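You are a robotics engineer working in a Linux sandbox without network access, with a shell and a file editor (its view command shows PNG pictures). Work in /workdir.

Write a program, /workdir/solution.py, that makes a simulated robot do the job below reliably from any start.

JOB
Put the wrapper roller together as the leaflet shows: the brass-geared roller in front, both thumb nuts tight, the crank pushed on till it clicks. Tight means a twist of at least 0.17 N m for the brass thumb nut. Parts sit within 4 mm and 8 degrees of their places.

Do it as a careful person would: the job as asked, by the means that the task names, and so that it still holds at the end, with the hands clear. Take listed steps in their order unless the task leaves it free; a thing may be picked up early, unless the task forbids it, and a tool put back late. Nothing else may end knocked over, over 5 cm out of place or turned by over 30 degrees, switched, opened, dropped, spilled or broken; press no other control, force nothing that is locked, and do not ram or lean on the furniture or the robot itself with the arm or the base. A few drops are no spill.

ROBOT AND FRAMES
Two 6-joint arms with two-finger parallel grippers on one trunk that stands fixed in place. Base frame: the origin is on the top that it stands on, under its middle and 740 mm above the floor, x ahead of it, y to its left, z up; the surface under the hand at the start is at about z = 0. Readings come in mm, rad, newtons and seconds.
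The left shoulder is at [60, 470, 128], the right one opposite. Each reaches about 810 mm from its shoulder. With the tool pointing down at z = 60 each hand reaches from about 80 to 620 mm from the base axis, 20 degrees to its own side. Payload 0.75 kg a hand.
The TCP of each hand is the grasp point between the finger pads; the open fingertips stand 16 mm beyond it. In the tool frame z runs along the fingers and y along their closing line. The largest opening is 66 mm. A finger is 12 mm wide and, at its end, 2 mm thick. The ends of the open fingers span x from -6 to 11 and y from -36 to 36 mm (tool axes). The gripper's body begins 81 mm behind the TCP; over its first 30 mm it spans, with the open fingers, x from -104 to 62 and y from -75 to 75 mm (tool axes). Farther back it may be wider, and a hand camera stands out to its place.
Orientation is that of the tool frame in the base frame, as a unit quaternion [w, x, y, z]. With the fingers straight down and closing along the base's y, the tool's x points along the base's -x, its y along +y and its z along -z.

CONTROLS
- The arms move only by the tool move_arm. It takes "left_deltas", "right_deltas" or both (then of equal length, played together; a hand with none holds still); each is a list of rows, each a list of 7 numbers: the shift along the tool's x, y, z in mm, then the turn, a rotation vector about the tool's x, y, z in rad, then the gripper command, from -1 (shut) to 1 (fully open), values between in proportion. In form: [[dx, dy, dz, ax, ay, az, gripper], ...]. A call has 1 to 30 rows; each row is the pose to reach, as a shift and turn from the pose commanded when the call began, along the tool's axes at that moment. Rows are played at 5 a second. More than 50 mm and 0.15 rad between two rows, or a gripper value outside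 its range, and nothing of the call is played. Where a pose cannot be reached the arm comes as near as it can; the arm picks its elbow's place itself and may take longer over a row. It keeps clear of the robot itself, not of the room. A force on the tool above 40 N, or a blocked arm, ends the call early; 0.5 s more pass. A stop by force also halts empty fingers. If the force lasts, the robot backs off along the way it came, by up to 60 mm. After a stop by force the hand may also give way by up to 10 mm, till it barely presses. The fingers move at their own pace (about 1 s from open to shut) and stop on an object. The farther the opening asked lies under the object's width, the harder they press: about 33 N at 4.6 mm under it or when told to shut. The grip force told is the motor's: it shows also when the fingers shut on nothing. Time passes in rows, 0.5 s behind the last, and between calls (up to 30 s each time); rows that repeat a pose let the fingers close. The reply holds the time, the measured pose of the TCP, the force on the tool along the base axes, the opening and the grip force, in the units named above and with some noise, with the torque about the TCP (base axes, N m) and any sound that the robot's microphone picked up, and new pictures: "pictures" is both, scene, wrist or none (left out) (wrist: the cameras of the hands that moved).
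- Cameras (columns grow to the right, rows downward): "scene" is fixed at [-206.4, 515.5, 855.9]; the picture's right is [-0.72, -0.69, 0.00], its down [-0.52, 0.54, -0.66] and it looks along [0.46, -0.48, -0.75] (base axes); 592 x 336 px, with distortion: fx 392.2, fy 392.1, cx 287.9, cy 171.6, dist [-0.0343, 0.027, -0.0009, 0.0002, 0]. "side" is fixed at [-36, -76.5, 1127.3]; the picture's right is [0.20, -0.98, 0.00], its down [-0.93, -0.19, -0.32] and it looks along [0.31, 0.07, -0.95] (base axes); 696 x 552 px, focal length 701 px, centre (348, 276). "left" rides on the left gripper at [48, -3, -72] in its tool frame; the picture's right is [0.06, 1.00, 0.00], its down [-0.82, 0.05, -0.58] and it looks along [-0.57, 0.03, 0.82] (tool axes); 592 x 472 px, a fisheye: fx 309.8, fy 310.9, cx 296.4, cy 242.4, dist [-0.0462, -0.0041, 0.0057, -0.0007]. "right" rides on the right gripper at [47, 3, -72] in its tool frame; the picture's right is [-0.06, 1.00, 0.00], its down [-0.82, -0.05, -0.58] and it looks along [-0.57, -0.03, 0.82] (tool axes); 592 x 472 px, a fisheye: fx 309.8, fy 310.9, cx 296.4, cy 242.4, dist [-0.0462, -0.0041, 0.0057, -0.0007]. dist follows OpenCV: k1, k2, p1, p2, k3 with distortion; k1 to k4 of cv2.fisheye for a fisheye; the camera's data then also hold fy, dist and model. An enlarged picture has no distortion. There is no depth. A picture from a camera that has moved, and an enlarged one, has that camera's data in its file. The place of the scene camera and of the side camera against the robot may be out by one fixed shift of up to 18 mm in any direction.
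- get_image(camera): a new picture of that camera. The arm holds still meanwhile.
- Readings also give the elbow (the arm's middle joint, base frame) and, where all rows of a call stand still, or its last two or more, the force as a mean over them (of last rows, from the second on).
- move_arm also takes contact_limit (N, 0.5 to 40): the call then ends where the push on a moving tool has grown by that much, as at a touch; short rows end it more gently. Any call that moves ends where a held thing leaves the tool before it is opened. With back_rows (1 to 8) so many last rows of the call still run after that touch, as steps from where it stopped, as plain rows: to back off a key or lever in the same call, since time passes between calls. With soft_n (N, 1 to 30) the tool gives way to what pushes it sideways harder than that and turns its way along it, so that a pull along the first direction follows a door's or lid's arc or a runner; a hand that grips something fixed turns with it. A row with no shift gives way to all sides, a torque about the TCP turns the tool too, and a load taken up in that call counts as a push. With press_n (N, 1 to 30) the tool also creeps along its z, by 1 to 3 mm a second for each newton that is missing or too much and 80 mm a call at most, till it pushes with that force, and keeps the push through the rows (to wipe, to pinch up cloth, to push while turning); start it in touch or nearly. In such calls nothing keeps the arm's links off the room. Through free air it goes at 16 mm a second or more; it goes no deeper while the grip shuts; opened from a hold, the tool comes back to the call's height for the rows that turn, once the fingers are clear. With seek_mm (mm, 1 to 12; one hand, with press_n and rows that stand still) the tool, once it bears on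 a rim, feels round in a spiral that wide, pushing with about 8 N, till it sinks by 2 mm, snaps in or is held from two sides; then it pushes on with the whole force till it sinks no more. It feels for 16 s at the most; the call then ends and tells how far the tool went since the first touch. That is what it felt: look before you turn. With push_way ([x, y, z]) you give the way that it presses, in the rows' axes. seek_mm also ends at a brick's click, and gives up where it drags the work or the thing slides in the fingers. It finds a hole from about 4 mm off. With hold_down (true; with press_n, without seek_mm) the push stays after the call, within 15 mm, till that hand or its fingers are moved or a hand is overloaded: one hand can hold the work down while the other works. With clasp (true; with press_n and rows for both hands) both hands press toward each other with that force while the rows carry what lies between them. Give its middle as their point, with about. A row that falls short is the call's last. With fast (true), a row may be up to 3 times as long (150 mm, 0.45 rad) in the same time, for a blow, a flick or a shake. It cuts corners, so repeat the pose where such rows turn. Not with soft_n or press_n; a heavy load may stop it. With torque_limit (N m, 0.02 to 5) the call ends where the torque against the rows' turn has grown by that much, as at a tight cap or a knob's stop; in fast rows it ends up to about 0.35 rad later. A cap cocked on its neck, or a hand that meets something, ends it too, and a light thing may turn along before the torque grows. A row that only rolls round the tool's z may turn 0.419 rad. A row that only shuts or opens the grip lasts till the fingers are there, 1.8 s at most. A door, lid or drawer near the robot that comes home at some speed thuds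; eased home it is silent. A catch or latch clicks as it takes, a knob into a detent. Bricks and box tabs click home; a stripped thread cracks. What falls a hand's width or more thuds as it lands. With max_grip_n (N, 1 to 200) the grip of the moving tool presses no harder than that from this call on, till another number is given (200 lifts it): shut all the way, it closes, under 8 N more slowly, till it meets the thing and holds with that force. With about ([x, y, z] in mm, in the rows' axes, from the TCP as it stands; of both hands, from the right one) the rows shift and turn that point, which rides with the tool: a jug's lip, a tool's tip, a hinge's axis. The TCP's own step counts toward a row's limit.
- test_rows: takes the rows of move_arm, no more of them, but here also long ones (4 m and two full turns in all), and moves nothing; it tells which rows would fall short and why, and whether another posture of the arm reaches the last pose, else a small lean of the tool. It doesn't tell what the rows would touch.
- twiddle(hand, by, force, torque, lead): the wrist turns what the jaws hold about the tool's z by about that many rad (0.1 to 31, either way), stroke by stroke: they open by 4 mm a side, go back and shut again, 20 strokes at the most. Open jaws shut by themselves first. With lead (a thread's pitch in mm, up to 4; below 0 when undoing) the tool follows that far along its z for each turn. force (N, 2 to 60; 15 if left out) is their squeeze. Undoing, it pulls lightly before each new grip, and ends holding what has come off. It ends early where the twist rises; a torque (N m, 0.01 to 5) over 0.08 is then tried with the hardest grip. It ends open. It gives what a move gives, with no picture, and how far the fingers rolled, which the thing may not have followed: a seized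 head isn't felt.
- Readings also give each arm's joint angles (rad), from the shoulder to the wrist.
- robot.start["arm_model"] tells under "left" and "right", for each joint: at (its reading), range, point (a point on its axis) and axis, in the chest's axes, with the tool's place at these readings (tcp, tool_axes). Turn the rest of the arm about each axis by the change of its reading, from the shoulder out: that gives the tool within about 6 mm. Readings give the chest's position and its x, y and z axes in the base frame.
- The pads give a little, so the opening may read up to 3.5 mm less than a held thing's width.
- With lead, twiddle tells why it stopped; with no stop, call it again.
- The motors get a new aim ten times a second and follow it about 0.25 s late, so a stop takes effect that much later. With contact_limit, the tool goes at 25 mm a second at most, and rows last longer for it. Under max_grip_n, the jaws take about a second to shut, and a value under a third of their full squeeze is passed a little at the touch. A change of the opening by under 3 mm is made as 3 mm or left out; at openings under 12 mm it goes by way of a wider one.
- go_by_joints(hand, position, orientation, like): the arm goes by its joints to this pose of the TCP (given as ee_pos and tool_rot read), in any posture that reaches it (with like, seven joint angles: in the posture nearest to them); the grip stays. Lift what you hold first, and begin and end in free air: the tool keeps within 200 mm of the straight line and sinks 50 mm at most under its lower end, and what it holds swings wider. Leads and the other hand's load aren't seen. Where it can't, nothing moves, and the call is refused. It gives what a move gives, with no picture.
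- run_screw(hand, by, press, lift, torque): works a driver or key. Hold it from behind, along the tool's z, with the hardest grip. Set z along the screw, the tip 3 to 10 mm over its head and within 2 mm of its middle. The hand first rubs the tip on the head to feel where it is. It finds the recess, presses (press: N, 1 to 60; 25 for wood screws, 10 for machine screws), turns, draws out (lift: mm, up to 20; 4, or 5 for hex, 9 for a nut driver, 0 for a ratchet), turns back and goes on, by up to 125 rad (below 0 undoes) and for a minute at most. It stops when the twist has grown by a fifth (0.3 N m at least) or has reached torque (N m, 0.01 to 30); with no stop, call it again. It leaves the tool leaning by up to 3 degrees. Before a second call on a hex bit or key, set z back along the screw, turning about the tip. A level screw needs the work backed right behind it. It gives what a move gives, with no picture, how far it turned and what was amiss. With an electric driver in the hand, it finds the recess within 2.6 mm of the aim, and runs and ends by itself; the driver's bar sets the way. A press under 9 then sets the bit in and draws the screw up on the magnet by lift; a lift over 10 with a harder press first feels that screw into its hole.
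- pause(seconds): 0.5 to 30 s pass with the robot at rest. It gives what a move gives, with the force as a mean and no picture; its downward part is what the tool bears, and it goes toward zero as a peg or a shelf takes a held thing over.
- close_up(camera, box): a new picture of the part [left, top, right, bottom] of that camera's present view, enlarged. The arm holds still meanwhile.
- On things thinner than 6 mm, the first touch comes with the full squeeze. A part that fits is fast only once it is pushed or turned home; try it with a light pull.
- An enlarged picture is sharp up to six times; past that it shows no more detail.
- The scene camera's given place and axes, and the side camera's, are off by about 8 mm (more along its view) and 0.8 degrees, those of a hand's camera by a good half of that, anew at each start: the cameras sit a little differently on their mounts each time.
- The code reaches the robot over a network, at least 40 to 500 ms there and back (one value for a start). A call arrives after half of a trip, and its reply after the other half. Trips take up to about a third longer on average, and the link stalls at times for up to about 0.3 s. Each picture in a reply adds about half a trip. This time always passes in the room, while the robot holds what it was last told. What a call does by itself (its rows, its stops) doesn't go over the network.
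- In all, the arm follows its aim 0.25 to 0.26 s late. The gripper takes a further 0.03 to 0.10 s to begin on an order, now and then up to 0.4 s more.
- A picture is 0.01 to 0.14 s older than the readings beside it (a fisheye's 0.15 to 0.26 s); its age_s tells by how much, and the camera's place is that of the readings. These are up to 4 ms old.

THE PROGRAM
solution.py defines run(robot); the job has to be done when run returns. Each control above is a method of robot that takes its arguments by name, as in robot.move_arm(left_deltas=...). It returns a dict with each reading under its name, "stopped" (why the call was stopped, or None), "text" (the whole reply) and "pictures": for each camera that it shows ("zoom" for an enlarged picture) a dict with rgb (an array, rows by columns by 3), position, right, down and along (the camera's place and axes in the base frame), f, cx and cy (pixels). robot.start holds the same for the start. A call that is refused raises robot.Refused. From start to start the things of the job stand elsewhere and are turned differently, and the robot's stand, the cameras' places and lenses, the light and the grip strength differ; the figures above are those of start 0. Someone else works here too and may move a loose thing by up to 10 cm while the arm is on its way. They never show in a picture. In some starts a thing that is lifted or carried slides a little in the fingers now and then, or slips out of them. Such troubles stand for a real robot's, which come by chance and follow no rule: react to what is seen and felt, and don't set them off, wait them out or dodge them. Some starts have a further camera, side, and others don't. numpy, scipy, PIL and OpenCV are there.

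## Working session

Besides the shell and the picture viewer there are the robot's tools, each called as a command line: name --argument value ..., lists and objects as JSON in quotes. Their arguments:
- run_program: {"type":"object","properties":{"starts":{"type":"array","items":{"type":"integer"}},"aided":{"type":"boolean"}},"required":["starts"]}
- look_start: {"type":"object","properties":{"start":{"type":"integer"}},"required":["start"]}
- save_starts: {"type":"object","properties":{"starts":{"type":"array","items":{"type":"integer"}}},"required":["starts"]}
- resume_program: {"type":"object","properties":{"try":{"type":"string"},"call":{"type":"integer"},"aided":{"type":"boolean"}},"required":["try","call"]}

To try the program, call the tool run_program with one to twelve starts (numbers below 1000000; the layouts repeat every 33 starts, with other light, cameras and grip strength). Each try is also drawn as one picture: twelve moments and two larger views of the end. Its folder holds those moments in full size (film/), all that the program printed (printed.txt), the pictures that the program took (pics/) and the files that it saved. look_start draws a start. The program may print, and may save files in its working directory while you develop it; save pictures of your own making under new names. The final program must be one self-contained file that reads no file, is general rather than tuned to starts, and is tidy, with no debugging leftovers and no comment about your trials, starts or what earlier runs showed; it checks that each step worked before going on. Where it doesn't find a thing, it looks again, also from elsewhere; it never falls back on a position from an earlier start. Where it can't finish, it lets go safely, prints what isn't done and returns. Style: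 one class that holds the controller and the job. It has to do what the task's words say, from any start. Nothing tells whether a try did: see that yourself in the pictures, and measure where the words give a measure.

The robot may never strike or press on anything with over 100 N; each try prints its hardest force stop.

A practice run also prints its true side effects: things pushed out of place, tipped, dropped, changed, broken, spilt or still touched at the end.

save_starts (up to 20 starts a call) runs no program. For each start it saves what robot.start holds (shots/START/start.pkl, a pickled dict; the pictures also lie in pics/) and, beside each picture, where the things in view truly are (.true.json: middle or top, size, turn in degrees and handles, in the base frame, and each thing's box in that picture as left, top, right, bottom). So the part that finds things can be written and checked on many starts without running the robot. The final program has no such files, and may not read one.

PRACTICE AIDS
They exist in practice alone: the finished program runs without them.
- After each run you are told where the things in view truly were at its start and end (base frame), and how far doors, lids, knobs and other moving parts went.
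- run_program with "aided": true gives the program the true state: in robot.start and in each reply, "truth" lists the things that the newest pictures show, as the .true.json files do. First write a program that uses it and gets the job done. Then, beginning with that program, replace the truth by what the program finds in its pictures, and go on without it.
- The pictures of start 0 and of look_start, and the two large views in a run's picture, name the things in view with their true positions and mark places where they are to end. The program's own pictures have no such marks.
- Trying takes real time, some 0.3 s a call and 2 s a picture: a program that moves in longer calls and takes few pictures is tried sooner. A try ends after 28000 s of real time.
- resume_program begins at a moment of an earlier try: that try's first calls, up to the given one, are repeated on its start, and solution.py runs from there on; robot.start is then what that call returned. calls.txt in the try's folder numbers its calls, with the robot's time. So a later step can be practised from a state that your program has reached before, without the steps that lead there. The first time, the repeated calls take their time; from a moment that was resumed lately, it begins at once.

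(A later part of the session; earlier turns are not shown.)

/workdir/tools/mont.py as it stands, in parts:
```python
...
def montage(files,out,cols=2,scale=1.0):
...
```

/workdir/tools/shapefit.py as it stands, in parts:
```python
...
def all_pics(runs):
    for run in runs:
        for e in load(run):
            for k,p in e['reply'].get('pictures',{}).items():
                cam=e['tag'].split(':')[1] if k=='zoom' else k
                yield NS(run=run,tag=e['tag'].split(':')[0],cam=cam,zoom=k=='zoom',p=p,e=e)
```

```bash
cd /workdir && cat src/b_parts.py src/c_vision.py src/d_arm.py
```

```text
# ---------------------------------------------------------------- the hand and the parts (mm)

BOARD_TOP, FRAME_FLOOR, CHEEK_TOP, STUD_TOP = 8.0, 18.0, 121.0, 146.0
STUD_Y, ROLLER_X, BAR_X = 90.0, 15.6, 38.0
MIRROR_X, MIRROR_Y = np.array([-1, 1, 1]), np.array([1, -1, 1])


def frame_solids():
    solids = [box((-65, 65), (-110, 138), (BOARD_TOP, FRAME_FLOOR)), box((-49, 49), (129, 134.3), (FRAME_FLOOR, 33.7))]
    for s in (1, -1):
        ys = (s * 78.1, s * 102.1)
        solids.append(prism([(-60, FRAME_FLOOR), (60, FRAME_FLOOR), (52.1, 88), (-52.1, 88)], ys))
        for a, b in ((-52.1, -42.7), (-33.5, -21.1), (-10.2, 10.2), (21.1, 33.5), (42.7, 52.1)):
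            solids.append(prism([(a, 88), (b, 88), (b, CHEEK_TOP - 3.3), (b - 1.8, CHEEK_TOP), (a + 1.8, CHEEK_TOP),
                                 (a, CHEEK_TOP - 3.3)], ys))
        solids += [box((t * 10.2, t * 21.1), ys, (88, 91)) for t in (1, -1)]
        solids.append(box((s * 52, s * 56.5), (-50, 50), (FRAME_FLOOR, 22.5)))
        solids.append(box((s * 43.2, s * 47.8), (102.1, 130), (FRAME_FLOOR, 30.3)))
    return solids


def finger_shapes(side):
    """The tapering end of a finger, and the rest of it."""
    end = np.vstack([box((-1.3, 8.7), (-0.6, 0.6), (16,)), box((-19.1, 18.85), (4.15, 24), (-36,))])
    rest = [barrel(1, [(4.5, 13), (27, 13)], (16, 0, -47), 12),
            np.vstack([box((-19.1, 18.85), (4.15, 24), (-36,)), box((-28, 20), (6, 28), (-60,)),
                       box((-20, 20), (7, 28), (-76,))])]
    return shape([end * (1, side, 1)], colour='dark', pitch=0.7), shape([s * (1, side, 1) for s in rest], pitch=50)


FINGERS = {side: finger_shapes(side) for side in (1, -1)}
FRAME = shape(frame_solids(), colour='red')
BOARD = shape([box((-185, 125), (-420, 420), (0, BOARD_TOP))], colour='green', pitch=3)


def finger_blinds(gap):
    return [(form, pose((0, side * (gap / 2 - 0.5), 0))) for side in FINGERS for form in FINGERS[side]]


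# ---------------------------------------------------------------- pictures

def ramp(value, low, high):
    return np.clip((value - low) / (high - low), 0, 1)


def likeness(colour, rgb):
    """How well pixels suit a part's colour, from 0 to 1."""
    r, g, b = np.moveaxis(np.asarray(rgb, np.float32), -1, 0)
    top = np.maximum(np.maximum(r, g), b)
    if colour == 'red':
        return ramp((r - np.maximum(g, b)) / (r + 12), 0.17, 0.33) * ramp((g - b) / (r + 12), 0.36, 0.22)
    if colour == 'blue':
        return ramp((b - r) / (b + 12), 0.27, 0.42) * ramp((b - g) / (b + 12), 0.05, 0.15)
    if colour == 'yellow':
        return ramp((np.minimum(r, g) - b) / (top + 12), 0.27, 0.42)
    if colour == 'green':
        return ramp((g - np.maximum(r, b)) / (g + 12), 0.05, 0.13) * ramp(b / (g + 1), 0.3, 0.45)
    if colour == 'pale':
        return ramp((top - np.minimum(np.minimum(r, g), b)) / (top + 12), 0.33, 0.2)
    if colour == 'dark':
        return ramp(top, 90, 55) * ramp(top - np.minimum(np.minimum(r, g), b), 30, 15)
    return np.ones_like(r)


def pixels(view, points):
    """Where points in the camera's own axes show in its picture."""
    x, y, z = np.moveaxis(points, -1, 0)
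    k = view.dist
    if view.model == 'fisheye':
        radius = np.hypot(x, y) + 1e-9
        angle = np.arctan2(radius, z)
        scale = angle * np.polyval([k[3], k[2], k[1], k[0], 1], np.minimum(angle, 1.6) ** 2) / radius
        x, y = x * scale, y * scale
    else:
        x, y = x / np.maximum(z, 1e-3), y / np.maximum(z, 1e-3)
        if view.model == 'radial':
            rr = np.minimum(x * x + y * y, 2)
            scale = np.polyval([k[4], k[1], k[0], 1], rr)
            x, y = (x * scale + 2 * k[2] * x * y + k[3] * (rr + 2 * x * x),
                    y * scale + 2 * k[3] * x * y + k[2] * (rr + 2 * y * y))
    return np.stack([view.f * x + view.cx - 0.5, view.fy * y + view.cy - 0.5], axis=-1)


def in_picture(view, spots, margin=2):
    rows, columns = view.rgb.shape[:2]
    inside = np.all((spots > margin) & (spots < np.array([columns, rows]) - 1 - margin), axis=-1)
    if view.model == 'fisheye':
        inside &= np.hypot(spots[..., 0] - view.cx, spots[..., 1] - view.cy) < 1.02 * view.f
    return inside


def sample(image, spots):
    spots = np.clip(spots, -1e4, 1e4).astype(np.float32)
    return cv2.remap(image, spots[..., 0], spots[..., 1], cv2.INTER_LINEAR, borderMode=cv2.BORDER_REPLICATE)


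def camera_in(picture):
    axes = np.c_[picture['right'], picture['down'], picture['along']]
    return pose(picture['position'], Rotation.from_matrix(axes).as_matrix())


def make_view(picture, carrier, mount=np.eye(4), blinds=()):
    """A picture from a camera that sits at mount on carrier; blinds are (shape, pose on the carrier) pairs."""
    rgb = np.asarray(picture['rgb'])
    return SimpleNamespace(rgb=rgb, soft=cv2.GaussianBlur(rgb.astype(np.float32), (0, 0), 0.7), f=picture['f'],
                           fy=picture.get('fy', picture['f']), cx=picture['cx'], cy=picture['cy'],
                           model=picture.get('model'), dist=picture.get('dist'), carrier=carrier, mount=mount,
                           blinds=blinds, shows=None)


def camera_of(view):
    return view.carrier.pose @ view.mount


def hit_distance(view, rays, things, blinds=True):
    """How far each ray from the camera gets before it meets one of the things or the camera's own hand."""
    eye = camera_of(view)[:3, 3]
    placed = [(thing.form, thing.pose) for thing in things]
    placed += [(form, view.carrier.pose @ place) for form, place in view.blinds if blinds]
    distance = np.full(len(rays), np.inf)
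    for form, place in placed:
        distance = np.minimum(distance, first_hit(form, apply(inverse(place), eye), rays @ place[:3, :3]))
    return distance


def visible_edges(view, thing, others, spacing):
    """The edge points of a thing that a view should show, about spacing pixels apart."""
    form, camera = thing.form, camera_of(view)
    eye = apply(inverse(thing.pose), camera[:3, 3])
    distance = np.linalg.norm(form.points - eye, axis=1)
    rays = (form.points - eye) / distance[:, None]
    front_one, front_two = np.sum(form.one * rays, axis=1) < 0, np.sum(form.two * rays, axis=1) < 0
    outline = front_one != front_two
    across = np.cross(rays, form.along)
    seen_length = np.linalg.norm(across, axis=1) * form.length * view.f / distance
    keep = np.where(form.smooth, outline, front_one | front_two) & (form.rank * spacing < seen_length)
    across = unit(across) * np.where(np.sum(across * (form.one + form.two), axis=1) < 0, -1, 1)[:, None]
    rays, across = rays @ thing.pose[:3, :3].T, across @ thing.pose[:3, :3].T
    keep[keep] = in_picture(view, pixels(view, rays[keep] @ camera[:3, :3]))
    keep[keep] = hit_distance(view, rays[keep], [thing] + others) > distance[keep] - 0.6
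    index = np.flatnonzero(keep)
    beside = unit(rays[index] + across[index] * 3 / view.f)
    free = outline[index] & np.isinf(hit_distance(view, beside, [thing], blinds=False))
    return SimpleNamespace(view=view, thing=thing, index=index, rays=rays[index], across=across[index],
                           distance=distance[index], free=free)


def find_edges(edges, reach):
    """Adds to each edge point the best few steps in colour within reach pixels across it."""
    view, axes = edges.view, camera_of(edges.view)[:3, :3]
    offsets = np.arange(-reach - 3, reach + 4.0)
    rays = (edges.rays[:, None] + edges.across[:, None] * offsets[:, None] / view.f) @ axes
    sideways = (np.cross(edges.rays, edges.across) @ axes)[:, None] * 1.2 / view.f
    spots = pixels(view, rays)
    colours = (sample(view.soft, spots) + sample(view.soft, pixels(view, rays + sideways))
               + sample(view.soft, pixels(view, rays - sideways))) / 3
    change = colours[:, 2:] - colours[:, :-2]
    grey = change.mean(axis=2, keepdims=True)
    change = np.sqrt(grey[..., 0] ** 2 + 3 * np.sum((change - grey) ** 2, axis=2))
    before, here, after = change[:, 1:-3], change[:, 2:-2], change[:, 3:-1]
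    contrast = here / (2.5 + 0.04 * colours[:, 3:-3].mean(axis=2))
    weight = ramp(contrast, 0.6, 3) * (here >= before) * (here > after) * in_picture(view, spots[:, 3:-3])
    if edges.thing.form.colour:
        like = likeness(edges.thing.form.colour, colours)
        inner, outer = np.maximum(like[:, 1:-5], like[:, :-6]), np.minimum(like[:, 5:-1], like[:, 6:])
        if edges.thing.form.colour == 'pale':
            weight *= inner
        else:
            weight *= inner * np.where(edges.free[:, None], 1 - 0.9 * outer, 0.6)
    fine = 0.5 * (before - after) / np.minimum(before - 2 * here + after, -1e-6)
    best = np.argsort(-weight * (1 - 0.3 * np.abs(offsets[3:-3]) / reach), axis=1)[:, :5]
    edges.weight = np.take_along_axis(weight, best, axis=1)
    edges.offset = np.take_along_axis(offsets[3:-3] + np.clip(fine, -0.5, 0.5), best, axis=1)


def edge_slopes(edges, holder):
    """How far each edge point moves across itself, in pixels, as if it rode on a holder that takes a small step."""
    points = camera_of(edges.view)[:3, 3] + edges.rays * edges.distance[:, None]
    across = edges.across @ holder.pose[:3, :3]
    lever = np.cross(apply(inverse(holder.pose), points), across)
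    return np.c_[across, lever] * (edges.view.f / edges.distance)[:, None]


def belief(holder, mean, covariance, base=None):
    """What is known of a pose beforehand; with base, of the pose as seen from that other holder."""
    return SimpleNamespace(holder=holder, mean=mean, weight=np.linalg.inv(covariance), base=base)


def fit(views, things, beliefs, reaches=(12, 5, 3), screens=(), spacing=5):
    """Moves every holder that has a belief till the things' edges lie on those in the pictures.

    Leaves with each holder its covariance and what the pictures alone tell of it, and with each thing
    its support: the share of its outline that was found."""
    holders = list({id(b.holder): b.holder for b in beliefs}.values())
    slot = {id(h): slice(6 * k, 6 * k + 6) for k, h in enumerate(holders)}
    size = 6 * len(holders)
    for reach in reaches:
        known, pull = np.zeros((size, size)), np.zeros(size)
        for b in beliefs:
            seen = b.holder.pose if b.base is None else inverse(b.base.pose) @ b.holder.pose
            slope = np.zeros((6, size))
            slope[:, slot[id(b.holder)]] = np.eye(6)
            if id(b.base) in slot:
                slope[:, slot[id(b.base)]] = -adjoint(inverse(seen))
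            known += slope.T @ b.weight @ slope
            pull -= slope.T @ b.weight @ twist_of(inverse(b.mean) @ seen)
        sets = []
        for view, thing in ((view, thing) for view in views for thing in view.shows or things):
            others = [other for other in (*(view.shows or things), *screens) if other is not thing]
            edges = visible_edges(view, thing, others, spacing)
            if len(edges.index):
                find_edges(edges, reach)
                edges.slope = np.zeros((len(edges.index), size))
                for holder, sign in ((thing, 1), (view.carrier, -1)):
                    if id(holder) in slot:
                        edges.slope[:, slot[id(holder)]] += sign * edge_slopes(edges, holder)
                edges.noise = np.hypot(0.5, 0.25 * view.f / edges.distance)
                sets.append(edges)
        change, told = np.linalg.solve(known, pull), np.zeros((size, size))
        if sets:
            slope, offset, weight, noise = (np.concatenate([getattr(e, name) for e in sets])
                                            for name in ('slope', 'offset', 'weight', 'noise'))
            change = np.zeros(size)
            for blur in np.geomspace(reach / 2, max(reach / 8, 0.5), 10):
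                width = np.hypot(blur, noise)
                vote = weight * np.exp(-0.5 * ((offset - (slope @ change)[:, None]) / width[:, None]) ** 2)
                vote /= vote.sum(axis=1, keepdims=True) + 0.15
                firmness = 0.25 / (noise ** 2 + 0.2 * blur ** 2)
                told = (slope.T * vote.sum(axis=1) * firmness) @ slope
                change = np.linalg.solve(known + told, pull + slope.T @ ((vote * offset).sum(axis=1) * firmness))
        for holder in holders:
            holder.pose = holder.pose @ step(change[slot[id(holder)]])
    covariance = np.linalg.inv(known + told)
    for holder in holders:
        holder.covariance = covariance[slot[id(holder)], slot[id(holder)]]
    for thing in things:
        found = [np.zeros(0)]
        for e in sets:
            if e.thing is thing:
                miss = np.abs(e.offset - (e.slope @ change)[:, None]) / (1 + e.noise[:, None])
                e.found = np.max((miss < 1) * np.minimum(1, 3 * e.weight), axis=1)
                found.append(e.found[e.free])
        found = np.concatenate(found)
        thing.count, thing.support = len(found), found.sum() / (len(found) + 3)
    return sets


# ---------------------------------------------------------------- the arms

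HANDS = ('left', 'right')
SIGN = {'left': -1, 'right': 1}
SHOULDER = {'left': np.array([60, 470, 128.0]), 'right': np.array([60, -470, 128.0])}
UPPER_ARM, CRANK_ANGLE, FOREARM, WRIST = 305.9, 0.196, 300.0, 199.7
JOINT_LOW = np.array([-2.8, -1.7, 0.45, -2.5, 0.3, -2.95])
JOINT_HIGH = np.array([2.8, 1.15, 3.0, 2.5, 2.1, 2.95])


def forward(hand, q):
    """The tool's pose at these joint angles, and a point on each joint's axis and its direction."""
    s = SIGN[hand]
    swing = turn(Z * s * q[0])
    fore = swing @ turn(Y * (q[1] + q[2]))
    rolled = fore @ turn(Z * s * q[3])
    axes = rolled @ turn(Y * q[4]) @ turn(Z * s * q[5])
    elbow = SHOULDER[hand] + swing @ turn(Y * (q[1] + CRANK_ANGLE)) @ Z * UPPER_ARM
    wrist = elbow + fore[:, 2] * FOREARM
    points = np.array([SHOULDER[hand], SHOULDER[hand], elbow, wrist, wrist, wrist])
    lines = np.array([s * Z, swing[:, 1], swing[:, 1], s * fore[:, 2], rolled[:, 1], s * axes[:, 2]])
    return pose(wrist + axes[:, 2] * WRIST, axes), points, lines


def joints_for(hand, tool):
    """Joint angles for a tool pose, elbow up and wrist unflipped; None unless they are well inside their limits."""
    s = SIGN[hand]
    x, y, z = tool[:3, 3] - tool[:3, 2] * WRIST - SHOULDER[hand]
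    cosine = (x * x + y * y + z * z - UPPER_ARM ** 2 - FOREARM ** 2) / (2 * UPPER_ARM * FOREARM)
    if abs(cosine) >= 1:
        return None
    heading, bend = np.arctan2(y, x), np.arccos(cosine)
    lean = np.arctan2(np.hypot(x, y), z) - np.arctan2(FOREARM * np.sin(bend), UPPER_ARM + FOREARM * cosine)
    rest = (turn(Z * heading) @ turn(Y * (lean + bend))).T @ tool[:3, :3]
    q = np.array([s * heading, lean - CRANK_ANGLE, bend + CRANK_ANGLE, s * np.arctan2(rest[1, 2], rest[0, 2]),
                  np.arccos(np.clip(rest[2, 2], -1, 1)), s * np.arctan2(rest[2, 1], -rest[2, 0])])
    return q if np.all((q > JOINT_LOW) & (q < JOINT_HIGH)) else None


def jacobian(hand, q):
    """Twist of the tool, in its own axes, for a turn of each joint."""
    tool, points, lines = forward(hand, q)
    return np.c_[np.cross(lines, tool[:3, 3] - points) @ tool[:3, :3], lines @ tool[:3, :3]].T


def pointing(heading, lean=0.0, roll=0.0):
    """Tool axes: fingers down, leaning by lean towards heading, the camera behind them unless rolled (degrees)."""
    return turn(Z * heading * DEG) @ turn(Y * (180 - lean) * DEG) @ turn(Z * roll * DEG)
```

```bash
cd /workdir && cat tools/lib.py tools/shapefit.py tools/params.py tools/dev.py tools/mont.py tools/truth.py
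```

```text
"""loads the source pieces into one namespace"""
import glob,pickle,sys,os
for _f in sorted(glob.glob('/workdir/src/*.py')): exec(compile(open(_f).read(),_f,'exec'))
sys.path.insert(0,'/workdir/tools')
from mont import montage
NS=SimpleNamespace
np.set_printoptions(precision=2,suppress=True,linewidth=200)
def q2R(q): return Rotation.from_quat([q[1],q[2],q[3],q[0]]).as_matrix()
def draw(view,things,scale=1,sets=None,screens=()):
    im=cv2.resize(view.rgb[...,::-1].copy(),None,fx=scale,fy=scale,interpolation=cv2.INTER_CUBIC)
    for t in things:
        e=visible_edges(view,t,[o for o in (*things,*screens) if o is not t],4/scale)
        if not len(e.index): continue
        find_edges(e,3); ok=np.max((np.abs(e.offset)<1+np.hypot(.5,.25*view.f/e.distance)[:,None])*e.weight,axis=1)>.15
        for p,o in zip(pixels(view,e.rays@camera_of(view)[:3,:3]),ok):
            x,y=np.round((p+.5)*scale-.5).astype(int); im[y:y+1+(scale<1.5)*0+1,x:x+2]=(255,255,0) if o else (255,0,255)
    return im
def load(run): return pickle.load(open(glob.glob(f'/workdir/runs/{run}*/log.pkl')[0],'rb'))
from lib import *
def shapefit(build,p,free,cases,colour=None,iters=4,reach=4,sig=3.0,pitch=1.5,spacing=4,verbose=True):
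    """cases: list of NS(views, thing(holder with .pose), others(list of things), beliefs). build(p)->solids or (solids,marks)"""
    p=dict(p); p0=dict(p)
    def mk(p):
        b=build(p); return b if isinstance(b,tuple) else (b,())
    def verts(p):
        s,m=mk(p); return np.vstack(list(s)+[l for l,_ in m])
    for it in range(iters):
        s,m=mk(p); form=shape(s,m,colour=colour,pitch=pitch); V=verts(p)
        dV=np.stack([(verts({**p,k:p[k]+.01})-V)/.01 for k in free],-1)
        a,b,t=form.link; dP=dV[a]*(1-t)[:,None,None]+dV[b]*t[:,None,None]
        n=len(free); H=np.eye(n)/sig**2; g=-np.array([p[k]-p0[k] for k in free])/sig**2; sup=[]
        for c in cases:
            ts=c.thing if isinstance(c.thing,list) else [c.thing]
            for t_ in ts: t_.form=form
            sets=fit(c.views,ts+c.others,c.beliefs,reaches=(reach*2,reach),spacing=spacing); sup.append(ts[0].support)
            sets=fit(c.views,ts+c.others,c.beliefs,reaches=(reach,),spacing=spacing)
            if not sets: continue
            holders=list({id(b.holder):b.holder for b in c.beliefs}.values()); K=6*len(holders); A=np.zeros((K+n,K+n)); r=np.zeros(K+n)
            sl={id(h):slice(6*k,6*k+6) for k,h in enumerate(holders)}
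            for bl in c.beliefs:
                seen=bl.holder.pose if bl.base is None else inverse(bl.base.pose)@bl.holder.pose
                J=np.zeros((6,K+n)); J[:,sl[id(bl.holder)]]=np.eye(6)
                if id(bl.base) in sl: J[:,sl[id(bl.base)]]=-adjoint(inverse(seen))
                A+=J.T@bl.weight@J; r-=J.T@bl.weight@twist_of(inverse(bl.mean)@seen)
            for e in sets:
                Js=np.zeros((len(e.index),n))
                if any(e.thing is t_ for t_ in ts): Js=np.einsum('ni,nik->nk',e.across@e.thing.pose[:3,:3],dP[e.index])*(e.view.f/e.distance)[:,None]
                J=np.c_[e.slope,Js]; w=np.hypot(reach/2*(1-it/iters*.7),e.noise)
                vote=e.weight*np.exp(-.5*(e.offset/w[:,None])**2); vote/=vote.sum(1,keepdims=True)+.15
                f=.25/e.noise**2; A+=(J.T*vote.sum(1)*f)@J; r+=J.T@((vote*e.offset).sum(1)*f)
            S=A[K:,:K]@np.linalg.inv(A[:K,:K]); H+=A[K:,K:]-S@A[:K,K:]; g+=r[K:]-S@r[:K]
        d=np.linalg.solve(H,g); sd=np.sqrt(np.diag(np.linalg.inv(H)))
        for k,x in zip(free,d): p[k]+=x
    if verbose: print('support %.2f'%np.mean(sup),' '.join(f'{k}={p[k]:.2f}({s:.2f})' for k,s in zip(free,sd)))
    s,m=mk(p); form=shape(s,m,colour=colour,pitch=pitch)
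    for c in cases:
        for t_ in (c.thing if isinstance(c.thing,list) else [c.thing]): t_.form=form
    return p
def all_pics(runs):
    for run in runs:
        for e in load(run):
            for k,p in e['reply'].get('pictures',{}).items():
                cam=e['tag'].split(':')[1] if k=='zoom' else k
                yield NS(run=run,tag=e['tag'].split(':')[0],cam=cam,zoom=k=='zoom',p=p,e=e)
from shapefit import *
def bevelled(xs,ys,zs,c):
    e=np.array([c,-c]); xs,ys,zs=map(np.array,(xs,ys,zs))
    return np.vstack([box(xs,ys+e,zs+e),box(xs+e,ys,zs+e),box(xs+e,ys+e,zs)])
def frame(p):
    g=NS(**p); S=[bevelled((-g.bx,g.bx),(g.by0,g.by1),(8,g.base),g.bev)]
    c=g.ch
    for s in (1,-1):
        ys=(s*g.yin,s*g.yout)
        S.append(prism([(-g.wb,g.base),(g.wb,g.base),(g.wm,g.floor),(-g.wm,g.floor)],ys))
        S.append(prism([(-g.a,g.floor),(g.a,g.floor),(g.a,g.top-g.cz),(g.a-c,g.top),(c-g.a,g.top),(-g.a,g.top-g.cz)],ys))
        for t in (1,-1):
            for x0,x1 in ((g.b,g.c),(g.d,g.wm)):
                S.append(prism([(t*x0,g.floor),(t*x1,g.floor),(t*x1,g.top-g.cz),(t*(x1-c),g.top),(t*(x0+c),g.top),(t*x0,g.top-g.cz)],ys))
            S.append(box((t*g.a,t*g.b),ys,(g.floor,g.floor2)))
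        S.append(box((s*g.r0,s*g.r1),(-g.rl,g.rl),(g.base,g.rz)))
        S.append(box((s*g.p0,s*g.p1),(g.yout,g.py),(g.base,g.pz)))
    S.append(box((-g.p2,g.p2),(g.q0,g.q1),(g.base,g.pz2)))
    return S
FR=dict(bev=1,bx=65,by0=-110,by1=138,base=18,yin=78,yout=102,wb=60,wm=52,floor=88,floor2=91,top=121,ch=1.7,cz=3.2,a=10.2,b=21,c=33.5,d=42.6,r0=52,r1=56.4,rl=50,rz=23,p0=43.2,p1=47.8,py=132,pz=31,pz2=34,p2=49,q0=129,q1=134)
BOARD=shape([box((-185,125),(-420,420),(0,8))],colour='green',pitch=3)

def start_pics(cams=('side',),rng=range(42)):
    from truth import things
    for s in rng:
        d=pickle.load(open(f'/workdir/shots/{s}/start.pkl','rb')); th=things(s)
        o=np.array([t for t in th if t['name']=='red roller frame'][0]['centre'])-[0,14,77]
        for c in cams: yield NS(s=s,cam=c,p=d['pictures'][c],o=o,th=th,d=d)
def finger(p):
    g=NS(**p)
    return [np.vstack([box((g.xt0,g.xt1),(g.yi0,g.yi0+g.th),(16,)),box((g.xb0,g.xb1),(g.yi1,g.yo1),(-36,))])]
FI=dict(xt0=-4,xt1=7,yi0=0,th=2,xb0=-19,xb1=20,yi1=5,yo1=26)
def finger_rest():
    return [barrel(1,[(4.5,13),(27,13)],(16,0,-47),12),np.vstack([box((-20,20),(4.5,27),(-35.9,)),box((-28,20),(6,28),(-60,)),box((-20,20),(7,28),(-76,))])]
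def mirror(S): return [s*[1,-1,1] for s in S]
"""development helper: plain motion and logging"""
import numpy as np, pickle, cv2
from scipy.spatial.transform import Rotation as Rot
def T(p=(0,0,0),R=np.eye(3)):
    M=np.eye(4); M[:3,:3]=R; M[:3,3]=p; return M
def inv(M):
    return T(-M[:3,:3].T@M[:3,3],M[:3,:3].T)
def rv(v): return Rot.from_rotvec(v).as_matrix()
def vr(R): return Rot.from_matrix(R).as_rotvec()
def q2R(q): return Rot.from_quat([q[1],q[2],q[3],q[0]]).as_matrix()
def R2q(R):
    x,y,z,w=Rot.from_matrix(R).as_quat(); return [float(w),float(x),float(y),float(z)]
DOWN=np.diag([-1.,1,-1])
def orient(yaw=0,pitch=0):
    """yaw: heading (deg) that the camera looks to; pitch: fingers lean forward"""
    return rv([0,0,np.radians(yaw)])@rv([0,-np.radians(pitch),0])@DOWN
CAM={'left':np.array([48,-3,-72.]),'right':np.array([47,3,-72.])}
def look(hand,target,dist,yaw,elev):
    """tool pose so that the camera looks at target from dist, heading yaw, looking down by elev deg"""
    R=orient(yaw,90-elev-35)
    a=R@np.array([-0.57,0.03 if hand=='left' else -0.03,0.82]); a/=np.linalg.norm(a)
    return T(np.array(target)-a*dist-R@CAM[hand],R)
class Dev:
    def __init__(s,robot):
        s.r=robot; s.last=robot.start; s.log=[]
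        s.cmd={h:s.pose(h) for h in ('left','right')}; s.grip={'left':1,'right':1}
        s.keep(robot.start,'start')
    def keep(s,r,tag):
        s.last=r if 'left_ee_pos' in r else s.last
        s.log.append(dict(tag=tag,reply={k:v for k,v in r.items()},cmd={h:s.cmd[h].copy() for h in s.cmd},state={k:v for k,v in s.last.items() if k not in('pictures','text')}))
    def pose(s,h): return T(s.last[h+'_ee_pos'],q2R(s.last[h+'_tool_rot']))
    def goto(s,h,G,grip=None,step=45,rstep=.14,hold=0,tag='',**kw):
        if grip is not None: s.grip[h]=grip
        C=s.cmd[h]; D=inv(C)@G; w=vr(D[:3,:3])
        n=max(1,int(np.ceil(max(np.linalg.norm(D[:3,3])/step,np.linalg.norm(w)/rstep))))
        P=[C@T(D[:3,3]*k/n,rv(w*k/n)) for k in range(1,n+1)]+[G]*hold
        for i in range(0,len(P),30):
            rows=[]
            for p in P[i:i+30]:
                d=inv(s.cmd[h])@p; rows.append([*map(float,d[:3,3]),*map(float,vr(d[:3,:3])),float(s.grip[h])])
            r=s.r.move_arm(**{h+'_deltas':rows},pictures='none',**kw); s.cmd[h]=P[i:i+30][-1]; s.keep(r,tag)
            if r['stopped']:
                print('STOP',r['stopped']); s.cmd[h]=s.pose(h); break
        return r
    def joints(s,h,G,like=None):
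        kw={} if like is None else dict(like=[float(x) for x in like])
        r=s.r.go_by_joints(hand=h,position=[float(x) for x in G[:3,3]],orientation=R2q(G[:3,:3]),**kw); s.cmd[h]=G; s.keep(r,'joints'); return r
    def pic(s,cam,tag=''):
        r=s.r.get_image(camera=cam); s.keep(r,tag); return r['pictures'][cam]
    def zoom(s,cam,box,tag=''):
        r=s.r.close_up(camera=cam,box=[int(b) for b in box]); s.keep(r,tag+':'+cam); return r['pictures']['zoom']
    def save(s): pickle.dump(s.log,open('log.pkl','wb'))
def project(p,X):
    X=np.atleast_2d(X)-p['position']; c=np.stack([X@p['right'],X@p['down'],X@p['along']],1)
    r=np.hypot(c[:,0],c[:,1])+1e-9
    if p.get('model')=='fisheye':
        t=np.arctan2(r,c[:,2]); k=p['dist']; s=t*(1+k[0]*t**2+k[1]*t**4+k[2]*t**6+k[3]*t**8)/r
    else: s=1/c[:,2]
    return np.stack([p['f']*c[:,0]*s+p['cx'],p.get('fy',p['f'])*c[:,1]*s+p['cy']],1)
def qof(r,h): q=np.array(r[h+'_joint angles']); return q[[0,1,3,4,5,6]]
def jgoto(s,h,G,grip=None,hold=2,tag='',**kw):
    import lib
    if grip is not None: s.grip[h]=grip
    q1=lib.joints_for(h,G); assert q1 is not None,'unreachable'
    q0=lib.joints_for(h,s.cmd[h]); q0=qof(s.last,h) if q0 is None else q0
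    n=1
    while True:
        P=[s.cmd[h]]+[lib.forward(h,q0+(q1-q0)*k/n)[0] for k in range(1,n+1)]
        if all(np.linalg.norm(a[:3,3]-b[:3,3])<45 and np.linalg.norm(vr(a[:3,:3].T@b[:3,:3]))<.14 for a,b in zip(P,P[1:])): break
        n+=1
    P=P[1:]+[G]*hold
    for i in range(0,len(P),30):
        rows=[]
        for p in P[i:i+30]:
            d=inv(s.cmd[h])@p; rows.append([*map(float,d[:3,3]),*map(float,vr(d[:3,:3])),float(s.grip[h])])
        r=s.r.move_arm(**{h+'_deltas':rows},pictures='none',**kw); s.cmd[h]=P[i:i+30][-1]; s.keep(r,tag)
        if r['stopped']:
            print('STOP',r['stopped']); s.cmd[h]=s.pose(h); break
    return r
Dev.jgoto=jgoto
import sys,cv2,numpy as np
def montage(files,out,cols=2,scale=1.0):
    ims=[cv2.imread(f) if isinstance(f,str) else f for f in files]
    ims=[cv2.resize(i,None,fx=scale,fy=scale,interpolation=cv2.INTER_AREA if scale<1 else cv2.INTER_CUBIC) for i in ims]
    h=max(i.shape[0] for i in ims); w=max(i.shape[1] for i in ims)
    rows=(len(ims)+cols-1)//cols
    M=np.zeros((rows*h,cols*w,3),np.uint8)
    for k,i in enumerate(ims):
        r,c=divmod(k,cols); M[r*h:r*h+i.shape[0],c*w:c*w+i.shape[1]]=i
        if isinstance(files[k],str): cv2.putText(M,'/'.join(files[k].split('/')[-3::2])[-28:],(c*w+3,r*h+12),0,0.4,(0,255,255),1)
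    cv2.imwrite(out,M)
if __name__=='__main__':
    montage(sys.argv[4:],sys.argv[1],int(sys.argv[2]),float(sys.argv[3]))
import json,glob
def things(s):
    out={}
    for c in ['side','scene','left','right']:
        try: d=json.load(open(f'/workdir/shots/{s}/pics/000_{c}.true.json'))
        except FileNotFoundError: continue
        for t in d['things']:
            out[(t['name'],tuple(t['centre']))]=t
    return list(out.values())
```

```bash
cd /workdir && ls runs && ls start0/pics && cat start0/pics/000_side.true.json 2>/dev/null | head -c 3000; cat shots/0/pics/000_side.true.json | head -c 4000; python3 - <<'E'
import sys; sys.path.insert(0,'tools')
from shapefit import *
for r in ['005','006','007','008']:
    try:
        print(r,[(p.tag,p.cam,int(p.zoom)) for p in all_pics([r])])
    except Exception as e: print(r,e)
E
```

```text
002_start1
005_start0
006_start1
007_start1
008_start23
009_start10
009_start2
009_start4
010_start4
011_start4
000_left.json
000_left.png
000_right.json
000_right.png
000_scene.json
000_scene.png
000_side.json
000_side.png
{"time_s": 0.0, "things": [{"name": "steel flour pan", "centre": [225.0, 285.0, 18.0], "size": [152.0, 100.0, 20.0], "yaw": -153.0, "tilt": 5, "foot_top_z": [0.0, 35.0], "handles": [[203.0, 328.0, 20.0]], "box": [126, 242, 205, 344]}, {"name": "white wiper bar", "centre": [515.0, -290.0, 23.0], "size": [204.0, 8.0, 30.0], "yaw": -90.0, "tilt": 0, "foot_top_z": [8.0, 38.0], "box": [476, 182, 600, 215]}, {"name": "drive roller", "centre": [490.0, 281.0, 25.0], "size": [30.0, 30.0, 239.0], "yaw": 0.0, "tilt": 90, "foot_top_z": [8.0, 42.0], "box": [141, 129, 277, 166]}, {"name": "blue bearing block", "centre": [294.0, 120.0, 23.0], "size": [20.0, 92.0, 29.0], "yaw": -177.0, "tilt": 0, "foot_top_z": [8.0, 37.0], "box":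 [243, 260, 301, 282]}, {"name": "white wiper bar", "centre": [558.0, -355.0, 4.0], "size": [204.0, 8.0, 30.0], "yaw": 87.0, "tilt": 90, "foot_top_z": [0.0, 8.0], "box": [515, 166, 635, 209]}, {"name": "idler roller", "centre": [420.0, 292.0, 25.0], "size": [30.0, 30.0, 217.0], "yaw": 0.0, "tilt": 90, "foot_top_z": [8.0, 42.0], "box": [129, 164, 255, 202]}, {"name": "blue bearing block", "centre": [225.0, 32.0, 19.0], "size": [20.0, 92.0, 29.0], "yaw": 83.0, "tilt": 15, "foot_top_z": [-7.0, 45.0], "box": [299, 294, 329, 352]}, {"name": "yellow hopper", "centre": [179.0, -300.0, 26.0], "size": [153.0, 94.0, 44.0], "yaw": -51.0, "tilt": 5, "foot_top_z": [0.0, 52.0], "handles": [[226.0, -359.0, 40.0]], "box": [458, 374, 564, 443]}, {"name": "grey gear guard", "centre": [375.0, -195.0, 58.0], "size": [24.0, 84.0, 100.0], "yaw": -90.0, "tilt": 0, "foot_top_z": [8.0, 108.0], "box": [463, 219, 489, 271]}, {"name": "brass thumb nut", "centre": [275.0, -85.0, 17.0], "size": [24.0, 22.0, 18.0], "yaw": -90.0, "tilt": 0, "foot_top_z": [8.0, 26.0], "box": [385, 300, 400, 316]}, {"name": "brass thumb nut", "centre": [269.0, -139.0, 17.0], "size": [24.0, 22.0, 18.0], "yaw": -77.0, "tilt": 0, "foot_top_z": [8.0, 26.0], "box": [417, 310, 432, 326]}, {"name": "crank", "centre": [400.0, -317.0, 19.0], "size": [78.0, 22.0, 85.0], "yaw": 0.0, "tilt": 90, "foot_top_z": [8.0, 30.0], "box": [515, 241, 573, 285]}, {"name": "red roller frame", "centre": [415.0, 14.0, 77.0], "size": [248.0, 130.0, 138.0], "yaw": -90.0, "tilt": 0, "foot_top_z": [8.0, 146.0], "box": [271, 154, 429, 269]}, {"name": "green drying board", "centre": [385.0, 0.0, 11.0], "size": [840.0, 310.0, 22.0], "yaw": -90.0, "tilt": 0, "foot_top_z": [0.0, 22.0], "box": [92, 124, 611, 376]}, {"name": "wrapper roller leaflet", "centre":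 [640.0, 68.0, 133.0], "size": [420.0, 193.0, 265.0], "yaw": -90.0, "tilt": 0, "foot_top_z": [0.0, 265.0], "box": [218, 0, 492, 173]}]}005 list index out of range
006 [('start', 'scene', 0), ('start', 'right', 0), ('start', 'left', 0), ('start', 'side', 0), ('lcheek', 'left', 0), ('lcheek', 'left', 1), ('frameL', 'left', 0), ('frameL', 'left', 1), ('frameL2', 'left', 0), ('frameL2', 'left', 1), ('gears', 'left', 0), ('gears', 'left', 1), ('shafts', 'left', 0), ('shafts', 'left', 1), ('pan', 'left', 0), ('pan', 'left', 1), ('block', 'left', 0), ('block', 'left', 1), ('rcheek', 'right', 0), ('rcheek', 'right', 1), ('frameR', 'right', 0), ('frameR', 'right', 1), ('guard', 'right', 0), ('guard', 'right', 1), ('crank', 'right', 0), ('crank', 'right', 1), ('hopper', 'right', 0), ('hopper', 'right', 1), ('nut', 'right', 0), ('nut', 'right', 1)]
007 [('start', 'scene', 0), ('start', 'right', 0), ('start', 'left', 0), ('start', 'side', 0), ('lcheek', 'left', 0), ('lcheek', 'left', 1), ('lcheek2', 'left', 0), ('lcheek2', 'left', 1), ('shaft', 'left', 0), ('shaft', 'left', 1), ('shaft2', 'left', 0), ('shaft2', 'left', 1), ('block', 'left', 0), ('block', 'left', 1), ('block2', 'left', 0), ('block2', 'left', 1), ('pan', 'left', 0), ('pan', 'left', 1), ('hopper', 'right', 0), ('hopper', 'right', 1), ('hopper', 'right', 0), ('hopper', 'right', 1), ('nut', 'right', 0), ('nut', 'right', 1), ('crank', 'right', 0), ('crank', 'right', 1), ('guard', 'right', 0), ('guard', 'right', 1)]
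008 [('start', 'scene', 0), ('start', 'right', 0), ('start', 'left', 0), ('start', 'side', 0), ('grip1_0', 'side', 1), ('finger1_0', 'side', 1), ('fing', 'right', 0), ('grip1_90', 'side', 1), ('finger1_90', 'side', 1), ('fing', 'right', 0), ('grip-1_0', 'side', 1), ('finger-1_0', 'side', 1), ('fing', 'right', 0), ('grip-1_90', 'side', 1), ('finger-1_90', 'side', 1), ('fing', 'right', 0), ('hopper', 'right', 0), ('hopper', 'right', 1), ('hopper', 'right', 0), ('hopper', 'right', 1), ('hopper', 'right', 0), ('hopper', 'right', 1), ('crank', 'right', 0), ('crank', 'right', 1), ('crank', 'right', 0), ('crank', 'right', 1), ('nut', 'right', 0), ('nut', 'right', 1), ('pan', 'left', 0), ('pan', 'left', 1), ('pan', 'left', 0), ('pan', 'left', 1), ('rollers', 'left', 0), ('rollers', 'left', 1), ('gears', 'side', 1), ('shafts', 'side', 1), ('crank', 'side', 1)]
```

View /workdir/start0/pics/000_side.png

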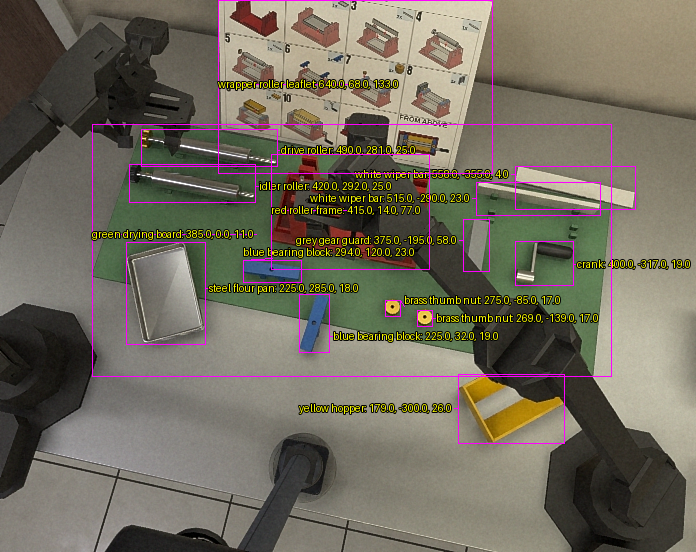

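View /workdir/start0/pics/000_scene.png

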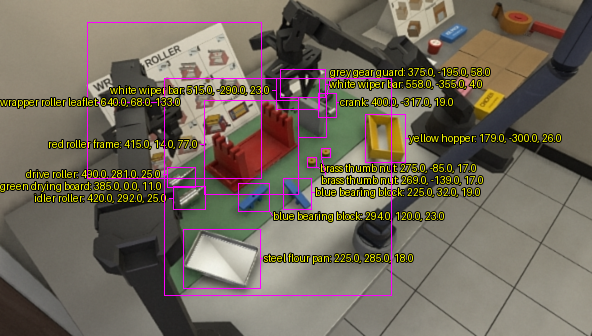

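```bash
cd /workdir && python3 - <<'E'
import sys; sys.path.insert(0,'tools')
from shapefit import *
def m(sel,out,cols=3,scale=0.8):
    ims=[]
    for p in all_pics(['006','007','008']):
        if (p.run,p.tag) in sel and p.zoom:
            im=p.p['rgb'][...,::-1].copy(); cv2.putText(im,p.run+p.tag,(5,15),0,.5,(0,255,255),1); ims.append(im)
    montage(ims,out,cols,scale)
m([('006','gears'),('006','shafts'),('007','shaft'),('007','shaft2'),('008','rollers'),('008','gears')],'v/a.png')
m([('006','block'),('007','block'),('007','block2'),('006','nut'),('007','nut'),('006','guard')],'v/b.png')
m([('006','crank'),('007','crank'),('007','guard'),('006','hopper'),('007','hopper')],'v/c.png')
E
```

```text
(no output)
```

View /workdir/v/a.png

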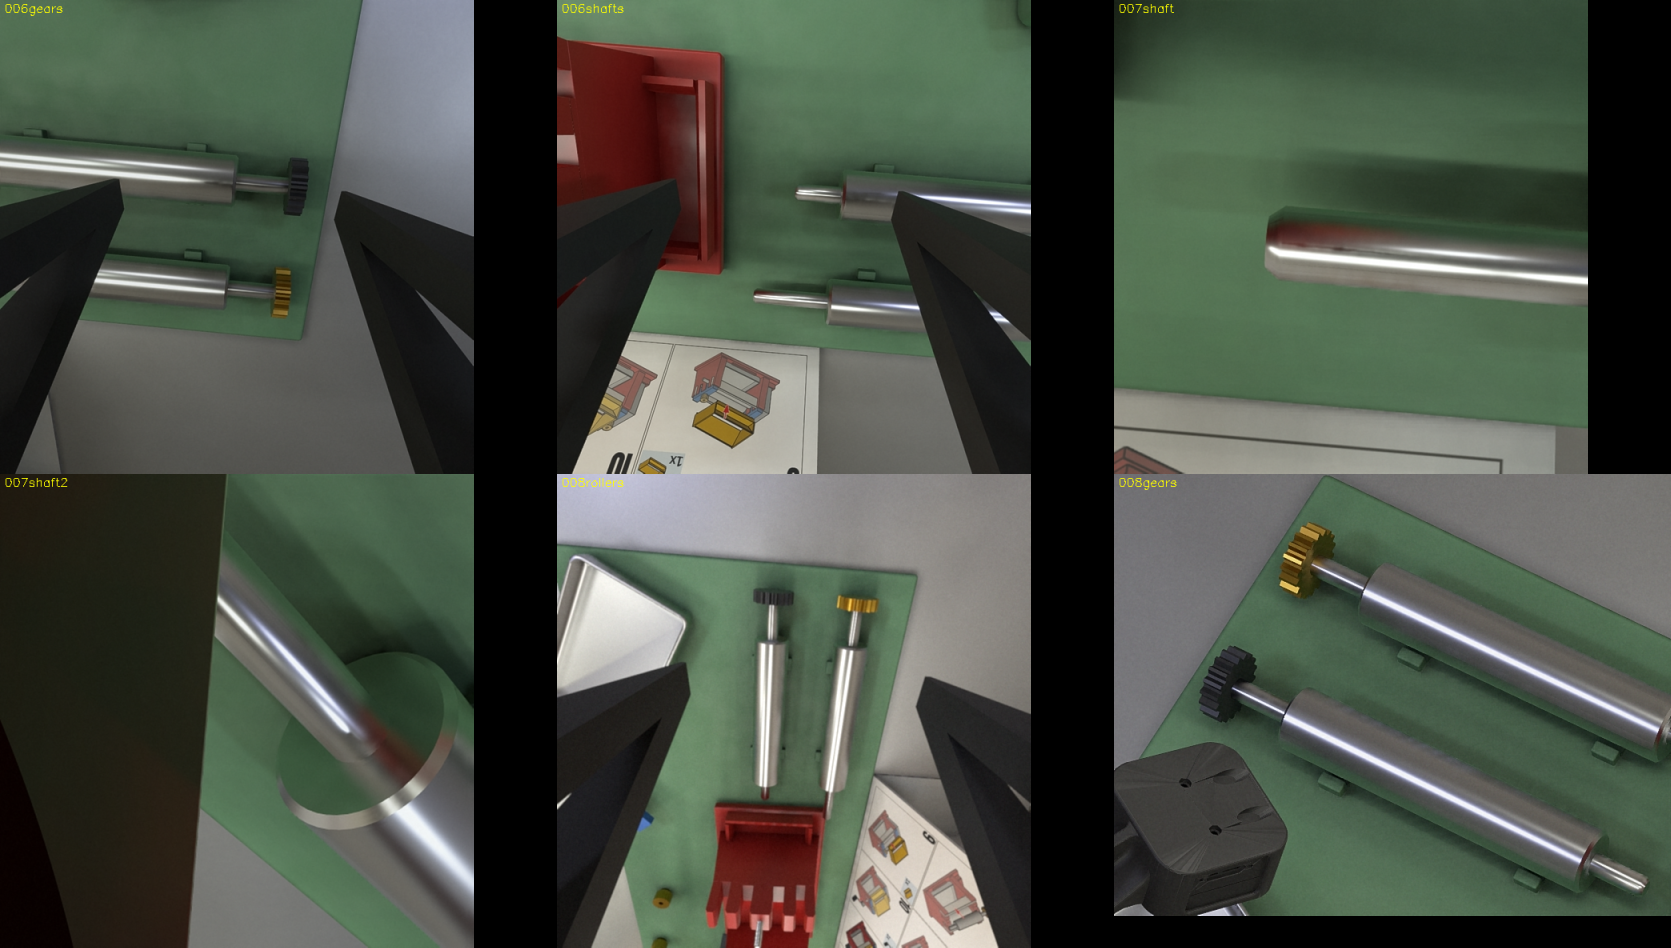

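View /workdir/v/b.png

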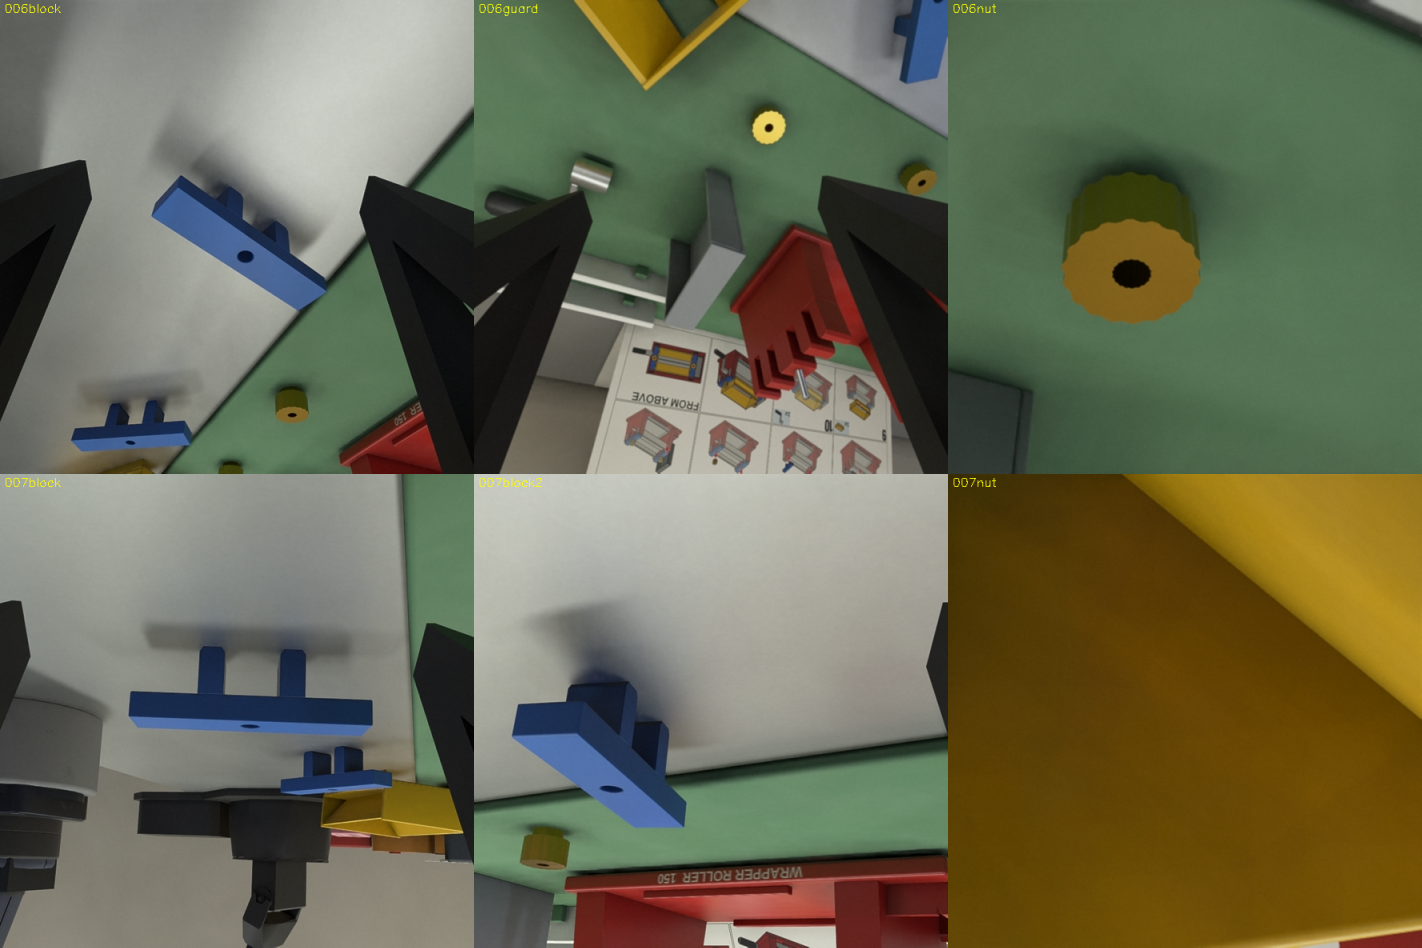

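View /workdir/v/c.png

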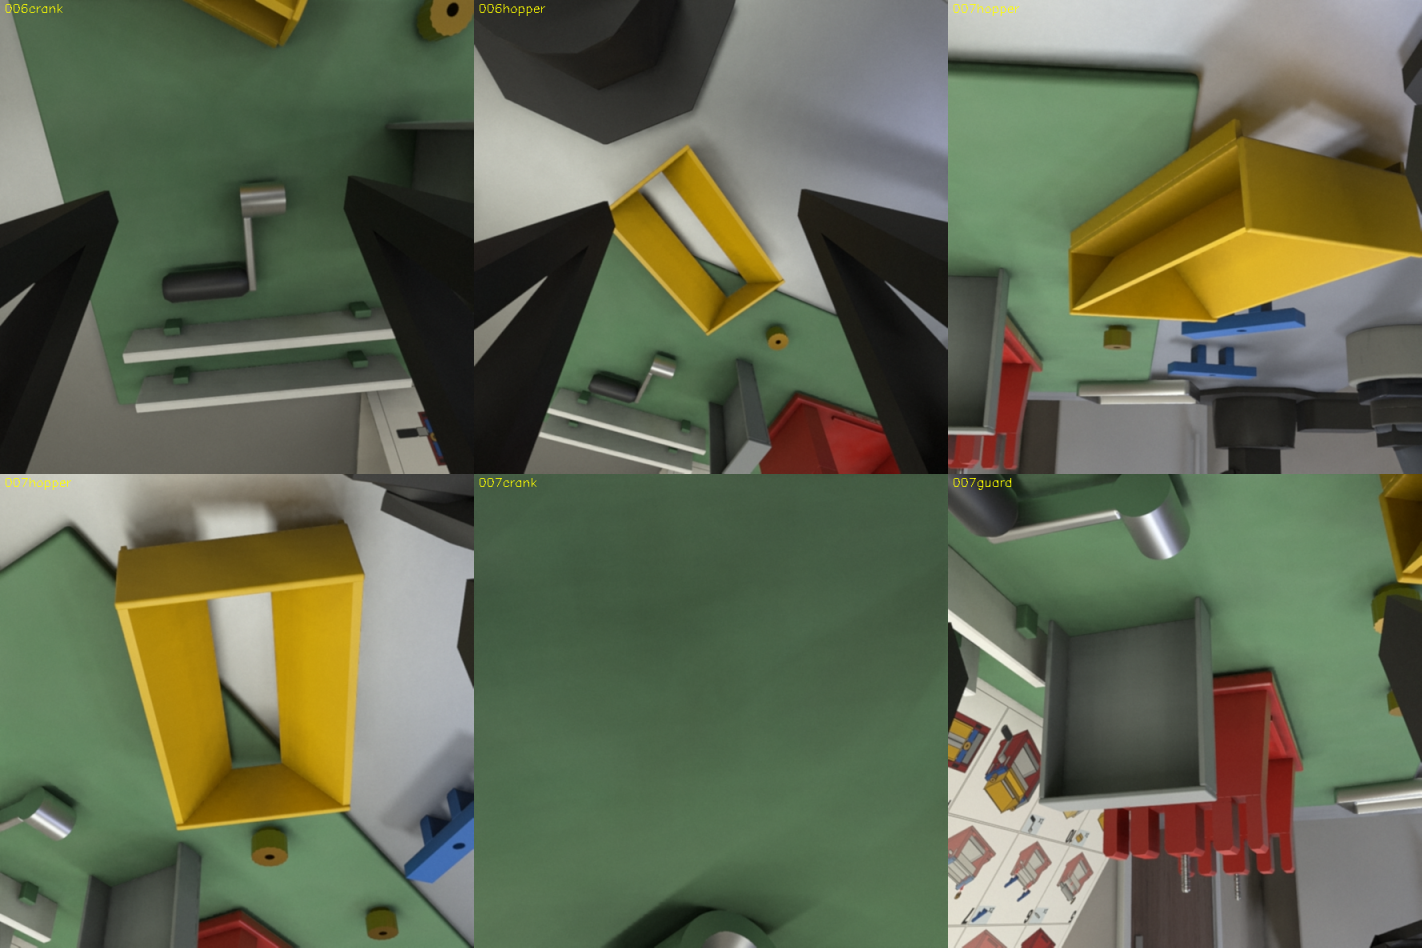

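```bash
cd /workdir && ls runs/002_start1 runs/002_start1/pics runs/005_start0 runs/005_start0/pics v pics | head -120
```

```text
pics:

runs/002_start1:
pics

runs/002_start1/pics:
000_left.json
000_left.png
000_right.json
000_right.png
000_scene.json
000_scene.png
000_side.json
000_side.png

runs/005_start0:
calls.txt
film
film.png
pics
printed.txt
solution.py

runs/005_start0/pics:
000_left.json
000_left.png
000_right.json
000_right.png
000_scene.json
000_scene.png
000_side.json
000_side.png
001_right.json
001_right.png
001_scene.json
001_scene.png
002_zoom.json
002_zoom.png
003_zoom.json
003_zoom.png
004_zoom.json
004_zoom.png
005_zoom.json
005_zoom.png
006_zoom.json
006_zoom.png
007_zoom.json
007_zoom.png
008_zoom.json
008_zoom.png

v:
a.png
b.png
c.png
```

```bash
cd /workdir && python3 tools/mont.py v/a.png 3 0.9 runs/005_start0/pics/00[2-8]_zoom.png
```

```text
(no output)
```

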